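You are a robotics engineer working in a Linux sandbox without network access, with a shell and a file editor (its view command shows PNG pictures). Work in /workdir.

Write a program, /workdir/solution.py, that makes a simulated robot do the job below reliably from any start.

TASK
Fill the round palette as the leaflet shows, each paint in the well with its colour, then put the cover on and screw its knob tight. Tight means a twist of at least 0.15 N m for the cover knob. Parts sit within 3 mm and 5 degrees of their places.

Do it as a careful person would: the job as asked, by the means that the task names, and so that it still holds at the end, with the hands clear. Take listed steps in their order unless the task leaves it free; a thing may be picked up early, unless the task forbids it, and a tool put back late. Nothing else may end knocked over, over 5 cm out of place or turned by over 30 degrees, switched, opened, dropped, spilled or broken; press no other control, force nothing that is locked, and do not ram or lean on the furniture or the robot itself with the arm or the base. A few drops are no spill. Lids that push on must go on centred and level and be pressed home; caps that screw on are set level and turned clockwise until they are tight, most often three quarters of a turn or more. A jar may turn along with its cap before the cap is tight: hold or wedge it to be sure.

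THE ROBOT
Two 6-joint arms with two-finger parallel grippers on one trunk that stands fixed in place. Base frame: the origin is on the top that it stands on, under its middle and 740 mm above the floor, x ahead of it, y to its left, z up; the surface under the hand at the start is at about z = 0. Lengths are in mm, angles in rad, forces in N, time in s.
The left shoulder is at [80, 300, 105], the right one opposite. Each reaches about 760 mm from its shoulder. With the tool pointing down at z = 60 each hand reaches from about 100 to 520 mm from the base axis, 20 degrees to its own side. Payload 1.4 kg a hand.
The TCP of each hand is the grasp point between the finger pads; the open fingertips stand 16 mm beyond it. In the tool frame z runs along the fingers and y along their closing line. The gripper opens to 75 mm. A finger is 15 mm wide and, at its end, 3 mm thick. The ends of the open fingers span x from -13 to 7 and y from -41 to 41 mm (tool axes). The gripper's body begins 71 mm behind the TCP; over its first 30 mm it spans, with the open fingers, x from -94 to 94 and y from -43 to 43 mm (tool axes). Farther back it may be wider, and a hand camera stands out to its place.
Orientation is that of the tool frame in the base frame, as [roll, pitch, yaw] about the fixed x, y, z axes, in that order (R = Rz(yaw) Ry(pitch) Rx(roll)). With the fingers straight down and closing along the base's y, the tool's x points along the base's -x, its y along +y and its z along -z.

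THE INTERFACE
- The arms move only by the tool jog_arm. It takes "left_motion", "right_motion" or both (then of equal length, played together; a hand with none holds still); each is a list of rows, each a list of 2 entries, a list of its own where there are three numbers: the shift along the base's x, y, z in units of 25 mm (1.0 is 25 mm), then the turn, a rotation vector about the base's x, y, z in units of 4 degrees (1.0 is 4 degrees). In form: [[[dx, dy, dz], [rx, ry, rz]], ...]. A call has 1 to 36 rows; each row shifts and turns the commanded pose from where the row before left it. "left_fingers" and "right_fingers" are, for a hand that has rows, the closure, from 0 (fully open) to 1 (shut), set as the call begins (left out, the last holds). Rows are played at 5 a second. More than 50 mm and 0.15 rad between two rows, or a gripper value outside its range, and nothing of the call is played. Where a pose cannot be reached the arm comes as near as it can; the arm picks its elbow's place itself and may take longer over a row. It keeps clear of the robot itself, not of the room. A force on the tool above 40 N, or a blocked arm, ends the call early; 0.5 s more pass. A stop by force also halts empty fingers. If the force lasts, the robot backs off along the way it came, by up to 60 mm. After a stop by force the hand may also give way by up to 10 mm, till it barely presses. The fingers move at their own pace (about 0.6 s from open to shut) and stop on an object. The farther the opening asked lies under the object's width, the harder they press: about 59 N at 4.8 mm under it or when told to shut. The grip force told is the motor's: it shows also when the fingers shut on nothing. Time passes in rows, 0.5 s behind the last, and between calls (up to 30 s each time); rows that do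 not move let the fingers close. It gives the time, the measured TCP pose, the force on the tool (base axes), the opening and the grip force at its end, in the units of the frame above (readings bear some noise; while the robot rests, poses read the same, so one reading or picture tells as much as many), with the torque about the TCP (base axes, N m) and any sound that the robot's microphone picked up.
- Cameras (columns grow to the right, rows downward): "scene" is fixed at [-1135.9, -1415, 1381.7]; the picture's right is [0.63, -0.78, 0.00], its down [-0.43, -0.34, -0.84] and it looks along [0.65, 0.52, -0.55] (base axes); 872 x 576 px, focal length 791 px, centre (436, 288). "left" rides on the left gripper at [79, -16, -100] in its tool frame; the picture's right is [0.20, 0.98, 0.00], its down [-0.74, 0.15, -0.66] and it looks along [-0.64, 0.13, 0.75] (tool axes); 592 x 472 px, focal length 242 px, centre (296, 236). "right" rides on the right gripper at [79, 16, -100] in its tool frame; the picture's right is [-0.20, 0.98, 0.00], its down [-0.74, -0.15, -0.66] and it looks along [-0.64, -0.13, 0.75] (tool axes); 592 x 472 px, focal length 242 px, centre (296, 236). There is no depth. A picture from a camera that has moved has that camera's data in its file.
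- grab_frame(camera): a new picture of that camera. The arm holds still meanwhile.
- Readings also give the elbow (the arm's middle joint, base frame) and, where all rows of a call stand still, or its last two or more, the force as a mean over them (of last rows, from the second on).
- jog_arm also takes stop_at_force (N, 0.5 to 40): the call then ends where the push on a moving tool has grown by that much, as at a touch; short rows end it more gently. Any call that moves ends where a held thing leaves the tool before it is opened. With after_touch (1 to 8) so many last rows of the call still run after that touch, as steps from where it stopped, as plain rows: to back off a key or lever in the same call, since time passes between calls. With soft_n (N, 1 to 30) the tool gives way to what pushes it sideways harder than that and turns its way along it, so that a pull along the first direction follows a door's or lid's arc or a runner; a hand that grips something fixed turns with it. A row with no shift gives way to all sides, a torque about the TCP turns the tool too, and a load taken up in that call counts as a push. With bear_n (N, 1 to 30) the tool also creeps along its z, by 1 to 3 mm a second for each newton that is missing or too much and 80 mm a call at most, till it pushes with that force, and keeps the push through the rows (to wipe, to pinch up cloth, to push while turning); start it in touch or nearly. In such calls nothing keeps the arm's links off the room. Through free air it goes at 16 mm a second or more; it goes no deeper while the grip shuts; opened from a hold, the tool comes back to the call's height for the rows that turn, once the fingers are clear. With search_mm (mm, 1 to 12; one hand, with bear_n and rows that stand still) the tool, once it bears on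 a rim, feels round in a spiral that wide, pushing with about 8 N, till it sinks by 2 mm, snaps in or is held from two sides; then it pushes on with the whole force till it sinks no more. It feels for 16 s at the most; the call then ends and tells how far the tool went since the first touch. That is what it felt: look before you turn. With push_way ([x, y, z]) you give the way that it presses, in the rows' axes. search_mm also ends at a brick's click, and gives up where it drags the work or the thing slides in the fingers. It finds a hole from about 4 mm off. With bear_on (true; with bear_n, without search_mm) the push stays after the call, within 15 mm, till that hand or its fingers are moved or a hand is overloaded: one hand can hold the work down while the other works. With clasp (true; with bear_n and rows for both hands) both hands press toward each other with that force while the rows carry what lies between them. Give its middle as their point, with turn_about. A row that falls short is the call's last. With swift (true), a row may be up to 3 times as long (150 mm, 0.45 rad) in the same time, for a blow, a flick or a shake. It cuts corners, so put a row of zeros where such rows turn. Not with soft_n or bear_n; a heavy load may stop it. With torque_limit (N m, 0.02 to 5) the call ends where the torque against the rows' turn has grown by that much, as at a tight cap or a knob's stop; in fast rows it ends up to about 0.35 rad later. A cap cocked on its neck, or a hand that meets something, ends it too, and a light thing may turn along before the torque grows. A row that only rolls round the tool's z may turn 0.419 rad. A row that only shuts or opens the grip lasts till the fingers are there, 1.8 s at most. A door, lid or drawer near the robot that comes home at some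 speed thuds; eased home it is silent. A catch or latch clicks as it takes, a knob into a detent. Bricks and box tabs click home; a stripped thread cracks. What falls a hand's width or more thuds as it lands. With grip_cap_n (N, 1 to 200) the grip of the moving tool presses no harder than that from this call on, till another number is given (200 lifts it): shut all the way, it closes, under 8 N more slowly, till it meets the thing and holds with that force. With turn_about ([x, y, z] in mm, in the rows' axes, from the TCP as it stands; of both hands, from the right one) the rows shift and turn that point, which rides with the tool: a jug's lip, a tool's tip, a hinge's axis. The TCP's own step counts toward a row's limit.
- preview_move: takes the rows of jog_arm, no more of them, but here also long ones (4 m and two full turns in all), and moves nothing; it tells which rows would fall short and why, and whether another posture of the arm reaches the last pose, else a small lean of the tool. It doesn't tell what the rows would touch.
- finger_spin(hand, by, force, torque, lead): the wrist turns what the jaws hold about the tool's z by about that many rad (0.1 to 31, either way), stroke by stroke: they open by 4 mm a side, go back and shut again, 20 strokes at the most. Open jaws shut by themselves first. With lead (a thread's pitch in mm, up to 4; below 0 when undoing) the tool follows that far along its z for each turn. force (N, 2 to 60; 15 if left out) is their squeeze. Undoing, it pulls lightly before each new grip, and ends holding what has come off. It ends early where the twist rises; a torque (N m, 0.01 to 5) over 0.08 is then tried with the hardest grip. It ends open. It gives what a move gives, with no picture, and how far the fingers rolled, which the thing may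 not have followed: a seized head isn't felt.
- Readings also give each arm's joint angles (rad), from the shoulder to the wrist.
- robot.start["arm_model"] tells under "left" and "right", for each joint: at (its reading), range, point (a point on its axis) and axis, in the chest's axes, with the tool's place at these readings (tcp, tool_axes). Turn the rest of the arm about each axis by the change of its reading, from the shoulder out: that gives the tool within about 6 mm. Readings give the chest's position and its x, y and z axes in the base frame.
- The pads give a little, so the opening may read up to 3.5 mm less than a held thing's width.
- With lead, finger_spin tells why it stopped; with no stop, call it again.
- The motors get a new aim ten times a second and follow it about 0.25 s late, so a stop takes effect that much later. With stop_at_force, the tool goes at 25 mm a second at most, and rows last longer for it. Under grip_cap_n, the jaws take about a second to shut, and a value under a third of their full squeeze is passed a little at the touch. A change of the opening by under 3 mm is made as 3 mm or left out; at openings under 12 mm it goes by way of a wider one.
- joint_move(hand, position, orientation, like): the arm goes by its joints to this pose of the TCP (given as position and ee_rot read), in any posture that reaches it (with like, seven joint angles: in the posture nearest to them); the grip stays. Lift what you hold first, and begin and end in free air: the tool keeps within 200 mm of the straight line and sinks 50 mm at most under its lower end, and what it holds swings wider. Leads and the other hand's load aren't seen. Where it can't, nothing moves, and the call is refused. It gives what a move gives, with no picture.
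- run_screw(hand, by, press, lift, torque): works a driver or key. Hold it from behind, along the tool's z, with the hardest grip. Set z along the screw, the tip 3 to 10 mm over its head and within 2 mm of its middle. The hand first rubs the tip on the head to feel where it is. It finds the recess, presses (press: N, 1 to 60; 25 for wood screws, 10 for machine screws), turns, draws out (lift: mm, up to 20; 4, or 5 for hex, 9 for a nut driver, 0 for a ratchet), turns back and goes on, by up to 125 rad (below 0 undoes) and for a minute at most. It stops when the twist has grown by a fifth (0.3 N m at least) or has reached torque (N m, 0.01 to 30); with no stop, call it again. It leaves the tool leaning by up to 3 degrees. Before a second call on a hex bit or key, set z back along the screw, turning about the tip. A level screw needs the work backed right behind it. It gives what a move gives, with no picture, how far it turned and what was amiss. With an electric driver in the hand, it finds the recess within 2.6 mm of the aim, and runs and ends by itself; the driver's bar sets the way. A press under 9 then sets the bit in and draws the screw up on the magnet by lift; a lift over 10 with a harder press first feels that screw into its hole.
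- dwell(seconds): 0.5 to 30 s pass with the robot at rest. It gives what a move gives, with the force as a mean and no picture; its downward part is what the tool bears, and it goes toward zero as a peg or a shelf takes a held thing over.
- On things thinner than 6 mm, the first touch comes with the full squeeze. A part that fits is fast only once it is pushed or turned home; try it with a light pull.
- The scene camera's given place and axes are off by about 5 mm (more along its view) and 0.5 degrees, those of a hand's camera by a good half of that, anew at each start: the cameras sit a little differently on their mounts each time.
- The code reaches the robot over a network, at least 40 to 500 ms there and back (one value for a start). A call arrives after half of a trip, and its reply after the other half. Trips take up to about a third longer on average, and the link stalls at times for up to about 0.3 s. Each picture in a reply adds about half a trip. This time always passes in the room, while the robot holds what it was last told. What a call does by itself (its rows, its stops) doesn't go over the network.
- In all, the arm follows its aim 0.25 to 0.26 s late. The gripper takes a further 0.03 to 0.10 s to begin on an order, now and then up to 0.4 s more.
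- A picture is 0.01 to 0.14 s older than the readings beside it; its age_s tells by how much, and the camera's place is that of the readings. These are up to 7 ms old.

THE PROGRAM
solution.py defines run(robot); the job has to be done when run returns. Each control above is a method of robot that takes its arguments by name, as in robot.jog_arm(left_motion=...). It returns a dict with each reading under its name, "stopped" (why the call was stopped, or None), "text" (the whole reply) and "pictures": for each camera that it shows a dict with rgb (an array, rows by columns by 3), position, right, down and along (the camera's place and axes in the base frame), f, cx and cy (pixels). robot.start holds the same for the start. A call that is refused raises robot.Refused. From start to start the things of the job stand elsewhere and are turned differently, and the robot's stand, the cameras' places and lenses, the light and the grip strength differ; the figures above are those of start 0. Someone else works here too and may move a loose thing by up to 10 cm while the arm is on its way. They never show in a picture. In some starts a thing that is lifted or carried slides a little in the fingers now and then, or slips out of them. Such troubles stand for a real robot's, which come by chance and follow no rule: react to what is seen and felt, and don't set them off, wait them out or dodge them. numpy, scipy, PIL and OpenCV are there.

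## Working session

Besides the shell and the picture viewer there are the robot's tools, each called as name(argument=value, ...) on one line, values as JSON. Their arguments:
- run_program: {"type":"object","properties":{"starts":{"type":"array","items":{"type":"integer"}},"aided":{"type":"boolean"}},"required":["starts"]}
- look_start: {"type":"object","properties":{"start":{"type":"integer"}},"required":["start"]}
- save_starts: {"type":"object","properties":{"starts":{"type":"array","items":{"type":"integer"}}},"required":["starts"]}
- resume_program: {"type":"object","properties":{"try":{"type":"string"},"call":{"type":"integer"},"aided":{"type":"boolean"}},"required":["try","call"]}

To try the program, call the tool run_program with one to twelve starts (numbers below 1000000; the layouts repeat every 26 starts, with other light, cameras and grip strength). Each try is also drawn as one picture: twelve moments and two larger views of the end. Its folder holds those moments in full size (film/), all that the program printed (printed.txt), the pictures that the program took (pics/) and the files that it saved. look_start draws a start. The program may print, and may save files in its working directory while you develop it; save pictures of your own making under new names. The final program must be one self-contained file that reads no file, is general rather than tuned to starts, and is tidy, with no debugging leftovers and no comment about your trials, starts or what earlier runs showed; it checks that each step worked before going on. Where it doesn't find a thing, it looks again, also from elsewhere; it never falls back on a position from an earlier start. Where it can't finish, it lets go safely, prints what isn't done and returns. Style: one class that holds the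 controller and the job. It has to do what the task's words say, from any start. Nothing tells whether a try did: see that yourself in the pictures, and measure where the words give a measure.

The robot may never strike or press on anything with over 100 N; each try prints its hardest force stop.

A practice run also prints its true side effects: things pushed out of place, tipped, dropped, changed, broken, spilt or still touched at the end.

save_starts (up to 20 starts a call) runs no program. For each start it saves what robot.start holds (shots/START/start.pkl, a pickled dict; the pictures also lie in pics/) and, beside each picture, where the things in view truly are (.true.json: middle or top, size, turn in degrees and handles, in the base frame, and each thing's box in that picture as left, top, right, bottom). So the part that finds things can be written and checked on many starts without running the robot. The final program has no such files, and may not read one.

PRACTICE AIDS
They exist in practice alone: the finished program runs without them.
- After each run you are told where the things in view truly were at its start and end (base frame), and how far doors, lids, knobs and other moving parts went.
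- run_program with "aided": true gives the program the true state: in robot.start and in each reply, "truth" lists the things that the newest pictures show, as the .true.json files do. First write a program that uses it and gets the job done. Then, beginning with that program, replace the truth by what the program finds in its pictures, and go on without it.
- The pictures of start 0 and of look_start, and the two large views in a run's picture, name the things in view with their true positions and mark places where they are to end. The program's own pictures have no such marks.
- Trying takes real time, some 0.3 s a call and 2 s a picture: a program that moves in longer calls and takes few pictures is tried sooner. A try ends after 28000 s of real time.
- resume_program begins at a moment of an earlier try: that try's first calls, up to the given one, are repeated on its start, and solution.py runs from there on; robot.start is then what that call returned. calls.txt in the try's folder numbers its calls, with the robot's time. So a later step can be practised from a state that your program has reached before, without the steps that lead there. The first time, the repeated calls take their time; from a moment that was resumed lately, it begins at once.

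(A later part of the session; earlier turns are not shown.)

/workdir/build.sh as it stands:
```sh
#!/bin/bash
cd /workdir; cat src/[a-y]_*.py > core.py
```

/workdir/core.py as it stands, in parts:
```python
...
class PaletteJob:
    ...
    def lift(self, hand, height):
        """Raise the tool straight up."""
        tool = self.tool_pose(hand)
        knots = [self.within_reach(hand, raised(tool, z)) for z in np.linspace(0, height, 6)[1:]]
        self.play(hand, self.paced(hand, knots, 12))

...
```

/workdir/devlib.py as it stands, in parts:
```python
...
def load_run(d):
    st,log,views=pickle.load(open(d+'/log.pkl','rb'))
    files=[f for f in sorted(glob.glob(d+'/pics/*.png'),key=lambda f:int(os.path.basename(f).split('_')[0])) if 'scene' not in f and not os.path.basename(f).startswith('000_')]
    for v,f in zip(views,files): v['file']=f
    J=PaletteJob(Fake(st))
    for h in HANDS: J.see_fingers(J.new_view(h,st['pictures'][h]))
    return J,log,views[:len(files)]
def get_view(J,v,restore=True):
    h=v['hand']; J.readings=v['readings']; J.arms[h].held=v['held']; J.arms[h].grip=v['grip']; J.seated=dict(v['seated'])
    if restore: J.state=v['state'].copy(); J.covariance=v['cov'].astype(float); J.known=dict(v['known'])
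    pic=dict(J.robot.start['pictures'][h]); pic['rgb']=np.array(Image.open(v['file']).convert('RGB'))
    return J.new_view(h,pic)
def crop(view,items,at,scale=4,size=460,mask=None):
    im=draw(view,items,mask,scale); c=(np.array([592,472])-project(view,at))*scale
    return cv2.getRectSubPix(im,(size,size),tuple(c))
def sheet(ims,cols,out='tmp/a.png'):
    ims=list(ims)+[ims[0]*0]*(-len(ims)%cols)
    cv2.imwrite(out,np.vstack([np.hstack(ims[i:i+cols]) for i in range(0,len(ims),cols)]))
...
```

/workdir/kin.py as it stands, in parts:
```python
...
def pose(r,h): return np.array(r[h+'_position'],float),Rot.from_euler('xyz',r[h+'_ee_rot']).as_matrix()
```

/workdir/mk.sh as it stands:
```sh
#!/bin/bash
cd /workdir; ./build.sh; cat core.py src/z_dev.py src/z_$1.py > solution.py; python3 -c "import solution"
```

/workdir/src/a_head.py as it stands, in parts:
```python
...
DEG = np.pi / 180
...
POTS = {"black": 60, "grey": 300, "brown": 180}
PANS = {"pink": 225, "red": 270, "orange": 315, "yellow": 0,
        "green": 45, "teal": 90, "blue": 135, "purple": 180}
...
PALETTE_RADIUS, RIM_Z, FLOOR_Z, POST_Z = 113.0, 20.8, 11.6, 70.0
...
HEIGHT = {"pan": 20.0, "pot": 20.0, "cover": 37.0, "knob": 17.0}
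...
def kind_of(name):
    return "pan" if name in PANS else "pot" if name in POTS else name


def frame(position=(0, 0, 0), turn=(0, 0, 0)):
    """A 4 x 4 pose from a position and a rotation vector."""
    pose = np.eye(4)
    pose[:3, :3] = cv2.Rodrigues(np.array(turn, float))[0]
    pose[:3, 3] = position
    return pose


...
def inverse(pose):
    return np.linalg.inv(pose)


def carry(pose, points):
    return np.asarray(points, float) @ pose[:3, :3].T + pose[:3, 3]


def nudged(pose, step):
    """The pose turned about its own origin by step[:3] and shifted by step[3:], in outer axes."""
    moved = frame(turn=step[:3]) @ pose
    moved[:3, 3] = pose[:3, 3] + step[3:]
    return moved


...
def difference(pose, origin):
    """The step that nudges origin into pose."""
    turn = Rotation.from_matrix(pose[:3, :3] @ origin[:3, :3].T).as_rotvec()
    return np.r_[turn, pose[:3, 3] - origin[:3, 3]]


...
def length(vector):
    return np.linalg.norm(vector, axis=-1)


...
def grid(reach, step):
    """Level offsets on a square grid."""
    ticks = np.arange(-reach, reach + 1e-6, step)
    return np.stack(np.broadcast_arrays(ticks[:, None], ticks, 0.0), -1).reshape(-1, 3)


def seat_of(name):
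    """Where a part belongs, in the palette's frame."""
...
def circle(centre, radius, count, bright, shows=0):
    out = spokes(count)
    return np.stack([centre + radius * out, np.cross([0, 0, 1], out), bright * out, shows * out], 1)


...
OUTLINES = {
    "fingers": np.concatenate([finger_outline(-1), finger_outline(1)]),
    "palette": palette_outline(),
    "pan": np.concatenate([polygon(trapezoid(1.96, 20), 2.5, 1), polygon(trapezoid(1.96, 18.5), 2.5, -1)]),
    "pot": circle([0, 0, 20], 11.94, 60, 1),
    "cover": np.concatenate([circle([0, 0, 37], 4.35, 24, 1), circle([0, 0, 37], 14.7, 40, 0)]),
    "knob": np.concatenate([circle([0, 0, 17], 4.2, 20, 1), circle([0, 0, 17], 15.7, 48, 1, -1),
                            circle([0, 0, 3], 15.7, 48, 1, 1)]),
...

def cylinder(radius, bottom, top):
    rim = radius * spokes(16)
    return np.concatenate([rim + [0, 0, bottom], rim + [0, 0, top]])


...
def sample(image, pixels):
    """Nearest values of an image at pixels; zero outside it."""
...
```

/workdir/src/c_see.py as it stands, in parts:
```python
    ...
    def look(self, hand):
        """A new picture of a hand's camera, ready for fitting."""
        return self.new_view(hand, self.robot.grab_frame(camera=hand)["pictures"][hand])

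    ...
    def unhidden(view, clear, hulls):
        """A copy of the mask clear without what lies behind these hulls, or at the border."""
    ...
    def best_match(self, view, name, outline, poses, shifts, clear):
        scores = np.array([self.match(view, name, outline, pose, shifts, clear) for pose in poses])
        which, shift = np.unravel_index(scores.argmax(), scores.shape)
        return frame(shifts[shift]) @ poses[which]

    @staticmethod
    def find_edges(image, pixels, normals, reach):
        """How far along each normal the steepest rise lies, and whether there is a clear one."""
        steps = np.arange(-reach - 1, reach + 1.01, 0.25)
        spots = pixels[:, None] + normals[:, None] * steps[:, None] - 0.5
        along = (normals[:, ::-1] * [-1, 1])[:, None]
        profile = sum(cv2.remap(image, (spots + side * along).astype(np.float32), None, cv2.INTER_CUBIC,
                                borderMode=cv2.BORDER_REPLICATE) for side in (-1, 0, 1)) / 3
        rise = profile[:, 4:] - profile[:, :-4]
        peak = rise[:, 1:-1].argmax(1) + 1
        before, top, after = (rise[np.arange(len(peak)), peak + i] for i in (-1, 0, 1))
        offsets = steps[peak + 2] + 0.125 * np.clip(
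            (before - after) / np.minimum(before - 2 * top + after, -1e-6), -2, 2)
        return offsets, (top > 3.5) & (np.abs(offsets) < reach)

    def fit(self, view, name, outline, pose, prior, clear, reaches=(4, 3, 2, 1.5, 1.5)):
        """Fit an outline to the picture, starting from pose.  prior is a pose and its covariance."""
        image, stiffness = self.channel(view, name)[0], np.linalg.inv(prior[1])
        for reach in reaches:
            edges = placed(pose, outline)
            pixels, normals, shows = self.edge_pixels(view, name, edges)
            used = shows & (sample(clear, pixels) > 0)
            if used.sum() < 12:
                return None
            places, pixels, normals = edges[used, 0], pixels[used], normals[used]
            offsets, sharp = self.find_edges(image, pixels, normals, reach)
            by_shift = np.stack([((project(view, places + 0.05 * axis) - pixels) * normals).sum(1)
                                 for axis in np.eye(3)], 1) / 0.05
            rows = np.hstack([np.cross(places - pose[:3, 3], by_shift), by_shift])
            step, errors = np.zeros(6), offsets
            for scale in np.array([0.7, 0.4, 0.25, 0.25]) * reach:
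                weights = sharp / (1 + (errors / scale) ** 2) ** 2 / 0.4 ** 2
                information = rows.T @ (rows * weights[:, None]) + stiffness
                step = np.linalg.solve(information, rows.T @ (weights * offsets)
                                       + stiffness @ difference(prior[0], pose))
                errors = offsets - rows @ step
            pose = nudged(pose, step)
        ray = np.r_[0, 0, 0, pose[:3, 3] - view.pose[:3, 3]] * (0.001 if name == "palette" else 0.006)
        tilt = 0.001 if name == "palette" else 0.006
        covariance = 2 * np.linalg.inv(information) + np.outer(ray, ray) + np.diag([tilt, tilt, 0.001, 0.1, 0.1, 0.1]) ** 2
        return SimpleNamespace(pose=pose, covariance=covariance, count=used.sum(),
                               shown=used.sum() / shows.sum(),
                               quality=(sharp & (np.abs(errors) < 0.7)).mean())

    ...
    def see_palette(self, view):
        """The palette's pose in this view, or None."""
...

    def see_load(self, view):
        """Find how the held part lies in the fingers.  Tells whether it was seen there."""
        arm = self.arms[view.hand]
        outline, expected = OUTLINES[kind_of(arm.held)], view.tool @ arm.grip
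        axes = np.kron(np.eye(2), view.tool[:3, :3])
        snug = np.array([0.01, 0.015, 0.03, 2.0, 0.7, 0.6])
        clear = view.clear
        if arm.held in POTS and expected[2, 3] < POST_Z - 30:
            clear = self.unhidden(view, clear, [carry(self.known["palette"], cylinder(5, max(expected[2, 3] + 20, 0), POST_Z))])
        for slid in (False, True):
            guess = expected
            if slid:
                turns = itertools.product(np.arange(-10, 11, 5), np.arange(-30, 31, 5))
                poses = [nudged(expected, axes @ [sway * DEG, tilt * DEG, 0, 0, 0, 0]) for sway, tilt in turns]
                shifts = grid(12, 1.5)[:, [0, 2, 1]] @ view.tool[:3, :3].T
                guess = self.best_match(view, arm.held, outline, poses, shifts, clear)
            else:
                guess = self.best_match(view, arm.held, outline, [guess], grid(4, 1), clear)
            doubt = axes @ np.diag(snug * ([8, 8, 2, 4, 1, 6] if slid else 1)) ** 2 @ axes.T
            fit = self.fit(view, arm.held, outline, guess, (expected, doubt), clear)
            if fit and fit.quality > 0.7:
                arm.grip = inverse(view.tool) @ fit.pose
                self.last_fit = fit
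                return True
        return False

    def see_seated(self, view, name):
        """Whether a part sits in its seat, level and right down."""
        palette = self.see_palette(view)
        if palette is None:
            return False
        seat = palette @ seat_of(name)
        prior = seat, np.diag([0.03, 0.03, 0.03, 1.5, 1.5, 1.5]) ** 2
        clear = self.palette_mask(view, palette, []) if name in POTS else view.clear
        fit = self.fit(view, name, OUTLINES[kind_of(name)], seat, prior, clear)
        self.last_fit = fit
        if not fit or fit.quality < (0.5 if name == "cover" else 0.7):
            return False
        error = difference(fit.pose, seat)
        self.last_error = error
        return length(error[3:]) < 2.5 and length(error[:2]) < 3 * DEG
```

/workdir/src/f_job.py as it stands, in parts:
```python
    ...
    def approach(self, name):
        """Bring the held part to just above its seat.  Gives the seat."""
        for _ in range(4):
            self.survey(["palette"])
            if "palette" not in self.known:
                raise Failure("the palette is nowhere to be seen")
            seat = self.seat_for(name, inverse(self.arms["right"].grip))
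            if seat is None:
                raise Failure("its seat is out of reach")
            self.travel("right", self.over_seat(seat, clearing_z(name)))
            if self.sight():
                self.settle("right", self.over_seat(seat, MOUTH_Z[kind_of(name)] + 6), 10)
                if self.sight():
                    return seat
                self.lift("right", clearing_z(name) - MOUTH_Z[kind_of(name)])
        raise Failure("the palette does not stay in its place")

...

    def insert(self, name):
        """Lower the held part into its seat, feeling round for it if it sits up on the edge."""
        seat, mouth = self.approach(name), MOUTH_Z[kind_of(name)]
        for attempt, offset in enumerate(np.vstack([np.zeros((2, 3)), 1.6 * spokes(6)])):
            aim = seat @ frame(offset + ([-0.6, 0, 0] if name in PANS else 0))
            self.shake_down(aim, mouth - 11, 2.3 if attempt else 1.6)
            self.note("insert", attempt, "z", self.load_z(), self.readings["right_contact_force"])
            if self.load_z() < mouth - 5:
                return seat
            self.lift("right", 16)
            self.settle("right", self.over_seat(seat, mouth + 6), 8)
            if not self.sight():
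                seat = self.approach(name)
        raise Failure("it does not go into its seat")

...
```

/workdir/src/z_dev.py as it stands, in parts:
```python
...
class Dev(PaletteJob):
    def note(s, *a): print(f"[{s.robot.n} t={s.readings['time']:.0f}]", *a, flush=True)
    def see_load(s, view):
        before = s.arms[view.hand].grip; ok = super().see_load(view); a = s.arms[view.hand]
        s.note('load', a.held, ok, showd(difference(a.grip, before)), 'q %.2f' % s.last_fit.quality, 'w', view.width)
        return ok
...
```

View /workdir/tmp/a.png

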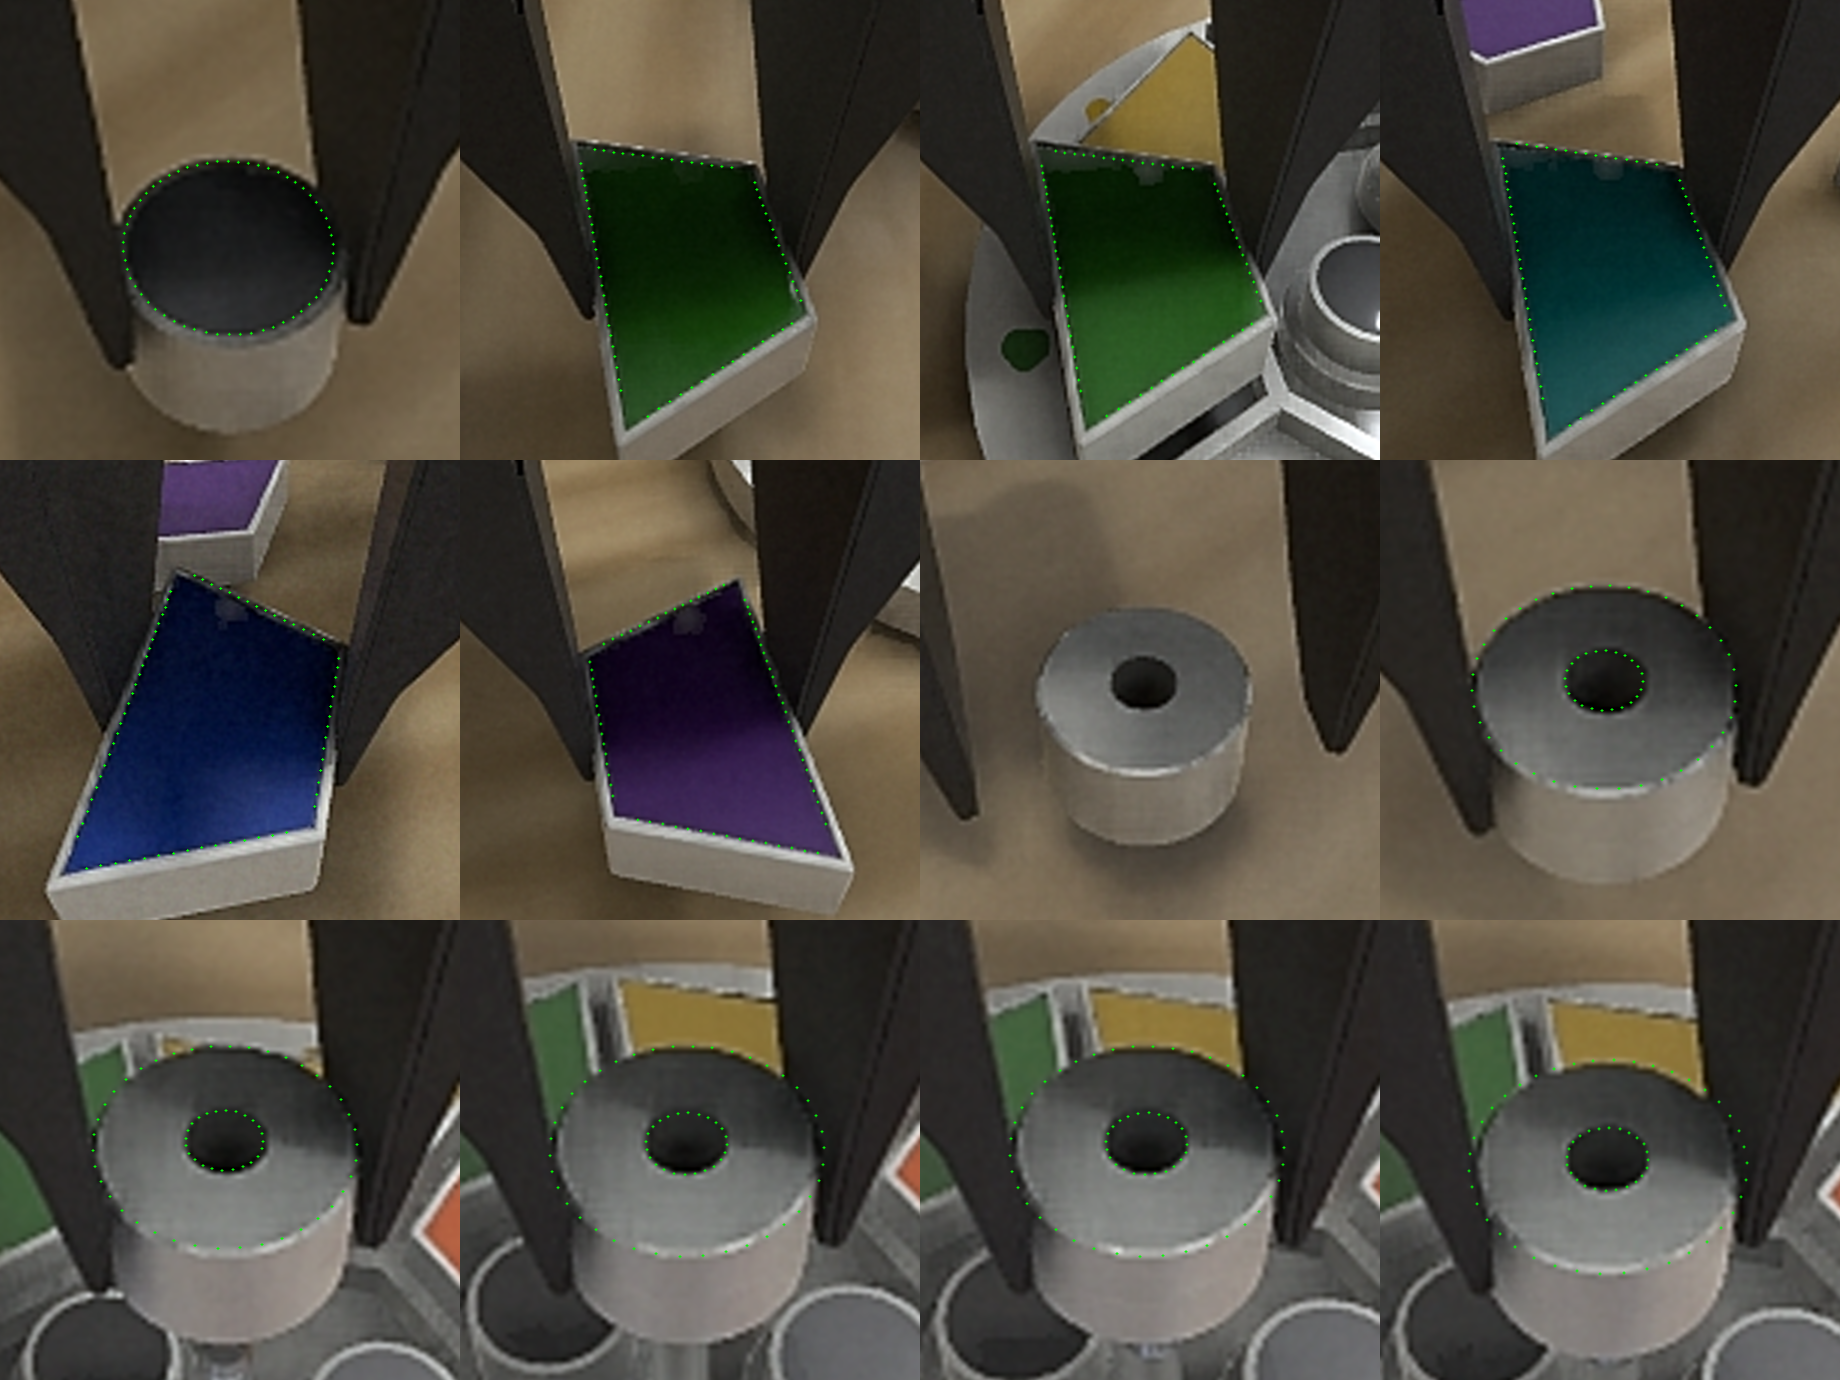

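```bash
cd /workdir && python3 - <<'EOF'
s=open('src/a_head.py').read()
old=s[s.index('    "cover": np.concatenate([circle([0, 0, 37]'):s.index('    "knob": np.concatenate([circle')]
s=s.replace(old,'''    "cover": np.concatenate([circle([0, 0, 37], 4.35, 30, 1), circle([0, 0, 37], 14.7, 40, 0, -1),
                             circle([0, 0, 17], 14.7, 40, 0, 1)]),
''')
s=s.replace('''def cylinder(radius''','''# Between the fingers, the far side of a pot's paint is lost in the shade.
HELD_OUTLINES = {**OUTLINES, "pot": np.concatenate([
    circle([0, 0, 20], 11.94, 60, 1, 1), circle([0, 0, 20], 13.5, 40, 0, -1), circle([0, 0, 0], 13.5, 40, 0, 1)])}


def cylinder(radius''').replace("}\n\n\n# Between","}\n\n# Between")
open('src/a_head.py','w').write(s)
s=open('src/c_see.py').read()
s=s.replace('''    def find_edges(image, pixels, normals, reach):
        """How far along each normal the steepest rise lies, and whether there is a clear one."""''','''    def find_edges(image, pixels, normals, reach, least):
        """How far along each normal the steepest rise lies, and whether it is at least so steep."""''')
s=s.replace("(top > 3.5) & (np.abs(offsets) < reach)","(top > least) & (np.abs(offsets) < reach)")
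s=s.replace("self.find_edges(image, pixels, normals, reach)","self.find_edges(image, pixels, normals, reach,\n                                             0.8 + 0.02 * sample(view.hsv[..., 2], pixels))")
a=s.index("    def see_load"); b=s.index("    def see_seated")
s=s[:a]+'''    def see_load(self, view):
        """Find how the held part lies in the fingers.  Tells whether it was seen there."""
        arm = self.arms[view.hand]
        name, outline, expected = arm.held, HELD_OUTLINES[kind_of(arm.held)], view.tool @ arm.grip
        axes, clear = np.kron(np.eye(2), view.tool[:3, :3]), view.clear
        if name in POTS and expected[2, 3] < POST_Z - 30 and "palette" in self.known:
            post = cylinder(5, expected[2, 3] + HEIGHT["pot"], POST_Z)
            clear = self.unhidden(view, clear, [carry(self.known["palette"], post)])

        def fitted(guess, spread):
            prior = expected, axes @ np.diag(spread) ** 2 @ axes.T
            return self.fit(view, name, outline, guess, prior, clear, (2.5, 2, 1.5, 1.5))

        fit = fitted(expected, [0.005, 0.004, 0.03, 1.5, 0.7, 0.1])
        if not fit or fit.quality < 0.7 or length((fit.pose - expected)[:3, 3]) > 1.8:
            turns = itertools.product((-10, -5, 0, 5, 10) if name in PANS else (0,), range(-30, 31, 5))
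            poses = [nudged(expected, axes @ [sway * DEG, tilt * DEG, 0, 0, 0, 0]) for sway, tilt in turns]
            shifts = grid(12, 1)[:, [0, 2, 1]] @ view.tool[:3, :3].T
            slid = fitted(self.best_match(view, name, outline, poses, shifts, clear),
                          [0.05, 0.1, 0.03, 4, 0.7, 3])
            if slid and (not fit or slid.quality > fit.quality + 0.1 or slid.quality > 0.7 <= fit.quality):
                fit = slid
                self.slid = True
        self.last_fit = fit
        if not fit or fit.quality < 0.5:
            return False
        arm.grip = inverse(view.tool) @ fit.pose
        return True

'''+s[b:]
open('src/c_see.py','w').write(s)
s=open('src/f_job.py').read()
s=s.replace('''    def insert(self, name):''','''    def gauge_depth(self, z):
        """The held part rests with its foot at z: that tells how far it is from the camera."""
        arm, view = self.arms["right"], self.look("right")
        palette = self.see_palette(view)
        if palette is not None and self.see_load(view):
            part = view.tool @ arm.grip
            ray = carry(part, [0, 0, HEIGHT[kind_of(arm.held)]]) - view.pose[:3, 3]
            excess = (inverse(palette) @ part)[2, 3] - z
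            self.note("gauge", excess, (inverse(palette @ seat_of(arm.held)) @ part)[:3, 3])
            if 1 < abs(excess) < 7:
                arm.grip = inverse(view.tool) @ frame(-ray * excess / ray[2]) @ part

    def insert(self, name):''')
s=s.replace('''                return seat
            self.lift("right", 16)''','''                return seat
            self.gauge_depth(mouth - 0.5)
            self.lift("right", 16)''')
open('src/f_job.py','w').write(s)
s=open('src/z_dev.py').read()
s=s.replace("before = s.arms[view.hand].grip; ok = super().see_load(view); a = s.arms[view.hand]","before = s.arms[view.hand].grip; s.slid = False; ok = super().see_load(view); a = s.arms[view.hand]")
s=s.replace("'q %.2f' % s.last_fit.quality, 'w', view.width)","'q %.2f' % (s.last_fit.quality if s.last_fit else -1), 'w', view.width, 'SLID' if s.slid else '')")
open('src/z_dev.py','w').write(s)
EOF
./build.sh; cat > dev17.py <<'EOF'
from devlib import *
import sys
J,log,vs=load_run(sys.argv[1]); ims=[]; names=sys.argv[2:]
for k,w in enumerate(vs):
    if w['held'] and (not names or w['held'] in names):
        first=not vs[k-1]['held']
        if not first: w['grip']=J.arms[w['hand']].grip
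        v=get_view(J,w); a=J.arms[v.hand]; J.slid=False; g=a.grip; ok=J.see_load(v)
        print(w['n'],w['held'],'*' if first else ' ',ok,'%.2f'%J.last_fit.quality,difference(a.grip,g)*[57,57,57,1,1,1],'SLID' if J.slid else '')
        if kind_of(w['held'])!='pan' or J.slid: ims.append(crop(v,[(HELD_OUTLINES[kind_of(w['held'])],v.tool@a.grip)],v.tool[:3,3]-[0,0,8],3 if w['held'] in PANS else 4,360))
sheet(ims[:20],5)
EOF
python3 dev17.py runs/009_start0
```

```text
27 black * True 0.83 [ 0.05 -0.11 -0.   -0.06 -0.27  0.  ] 
29 black   True 0.85 [ 0.5   0.91 -0.   -2.38 -0.94  4.7 ] SLID
31 black   True 0.96 [ 0.01  0.   -0.   -0.01 -0.11  0.01] 
46 grey * True 0.77 [ 0.03 -0.03  0.   -0.04 -0.49  0.01] 
48 grey   True 0.75 [ 0.06  0.03  0.    0.08 -0.08  0.01] 
50 grey   True 0.78 [ 0.01  6.37  0.01  6.08  0.47 -5.05] SLID
64 brown * True 0.79 [ 0.09 -0.14  0.   -0.04 -0.5  -0.  ] 
66 brown   True 0.91 [ 0.11 -0.24 -0.01 -0.15 -0.02 -0.  ] 
68 brown   True 0.82 [ 0.14 -0.17  0.01 -0.03 -0.11  0.  ] 
87 pink * True 0.98 [ 0.01 -0.29  0.05 -0.11  0.42 -0.06] 
89 pink   True 0.98 [ 0.04 -0.2   0.11 -0.03 -0.06 -0.04] 
106 pink * True 1.00 [ 0.04 -0.32  0.15 -0.09 -0.43 -0.05] 
108 pink   True 0.88 [ 0.04 -0.11  0.11 -0.06  0.03 -0.01] 
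110 pink   True 0.91 [ 0.05 -0.07 -0.06 -0.02 -0.03 -0.02] 
123 red * True 1.00 [-0.08  0.06  0.07 -0.06 -0.29 -0.  ] 
125 red   True 1.00 [-0.07  0.03  0.01  0.06  0.01 -0.01] 
127 red   True 1.00 [ 0.02 -0.02 -0.08 -0.02 -0.01 -0.02] 
143 orange * True 1.00 [ 0.05  0.04  0.05 -0.01 -0.12  0.  ] 
145 orange   True 1.00 [ 0.13  0.14  0.12  0.16 -0.06  0.02] 
162 orange * True 1.00 [ 0.05 -0.18  0.08  0.25 -0.16 -0.05] 
164 orange   True 1.00 [-0.02  0.03 -0.28  0.14  0.02 -0.02] 
166 orange   True 1.00 [ 0.02 -0.03 -0.01 -0.05  0.03 -0.03] 
179 yellow * True 0.84 [ 0.04 -0.31  0.63 -0.17 -0.25 -0.04] 
181 yellow   True 0.84 [ 0.03 -0.25  0.05 -0.14  0.03 -0.03] 
183 yellow   True 0.84 [ 0.06 -0.14 -0.11 -0.1  -0.02 -0.02] 
196 green * True 0.88 [-0.    0.31 -0.68 -0.03  0.08  0.05] 
198 green   True 0.76 [-0.02  0.13  0.16  0.04 -0.06  0.02] 
200 green   True 0.71 [ 0.01  0.07  0.    0.05 -0.01  0.02] 
215 teal * True 0.85 [-0.03 -0.21  0.18  0.08  0.17 -0.05] 
217 teal   True 0.76 [ 0.01 -0.11  0.02  0.11 -0.   -0.02] 
231 teal * True 0.71 [ 0.   -0.02  0.17  0.29 -0.51 -0.  ] 
233 teal   True 0.91 [ 0.04 -0.21 -0.11 -0.18 -0.02 -0.03] 
235 teal   True 0.97 [-0.01 -0.15  0.08 -0.1  -0.   -0.02] 
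252 blue * True 0.77 [ 1.95 -1.01  0.52  1.67 -0.73 -2.93] SLID
254 blue   True 0.76 [-0.   -0.    0.15 -0.01 -0.07 -0.01] 
268 blue * True 0.71 [-0.02 -0.02  0.29  1.03 -0.48 -0.  ] 
270 blue   True 0.98 [-0.07 -0.09 -0.07 -0.12  0.07 -0.01] 
272 blue   True 0.98 [-0.07 -0.1   0.02 -0.03  0.03 -0.01] 
285 purple * True 0.91 [-0.   -0.16 -0.09 -0.06 -0.49 -0.04] 
287 purple   True 0.93 [ 0.62 -2.46  0.43 -0.58 -0.24 -1.64] SLID
299 purple * True 0.78 [-0.01 -0.27  0.13 -0.04 -0.56 -0.05] 
301 purple   True 0.98 [ 0.05 -0.17 -0.33  0.22  0.06 -0.02] 
303 purple   True 0.98 [ 0.03 -0.09  0.02 -0.01 -0.01 -0.01] 
317 cover * True 0.79 [ 0.31 -0.63  0.   -2.06 -0.55  1.89] SLID
319 cover   True 0.79 [ 0.01 -0.01  0.   -0.06 -0.16 -0.  ] 
321 cover   True 0.79 [0.02 0.01 0.01 0.07 0.05 0.01] 
325 cover   True 0.79 [-0.    0.01  0.    0.    0.04  0.  ] 
329 cover   True 0.80 [-0.    0.01  0.    0.02  0.02  0.01] 
333 cover   True 0.80 [-0.    0.01  0.   -0.   -0.02  0.01] 
337 cover   True 0.77 [0.   0.01 0.   0.03 0.05 0.01] 
341 cover   True 0.84 [ 0.    0.02  0.01  0.01 -0.    0.01] 
345 cover   True 0.77 [ 0.   -0.   -0.   -0.02 -0.    0.01] 
349 cover   True 0.80 [0.   0.01 0.   0.01 0.01 0.01] 
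353 cover   True 0.86 [ 0.67  0.35  0.    0.82 -0.21  2.3 ] SLID
```

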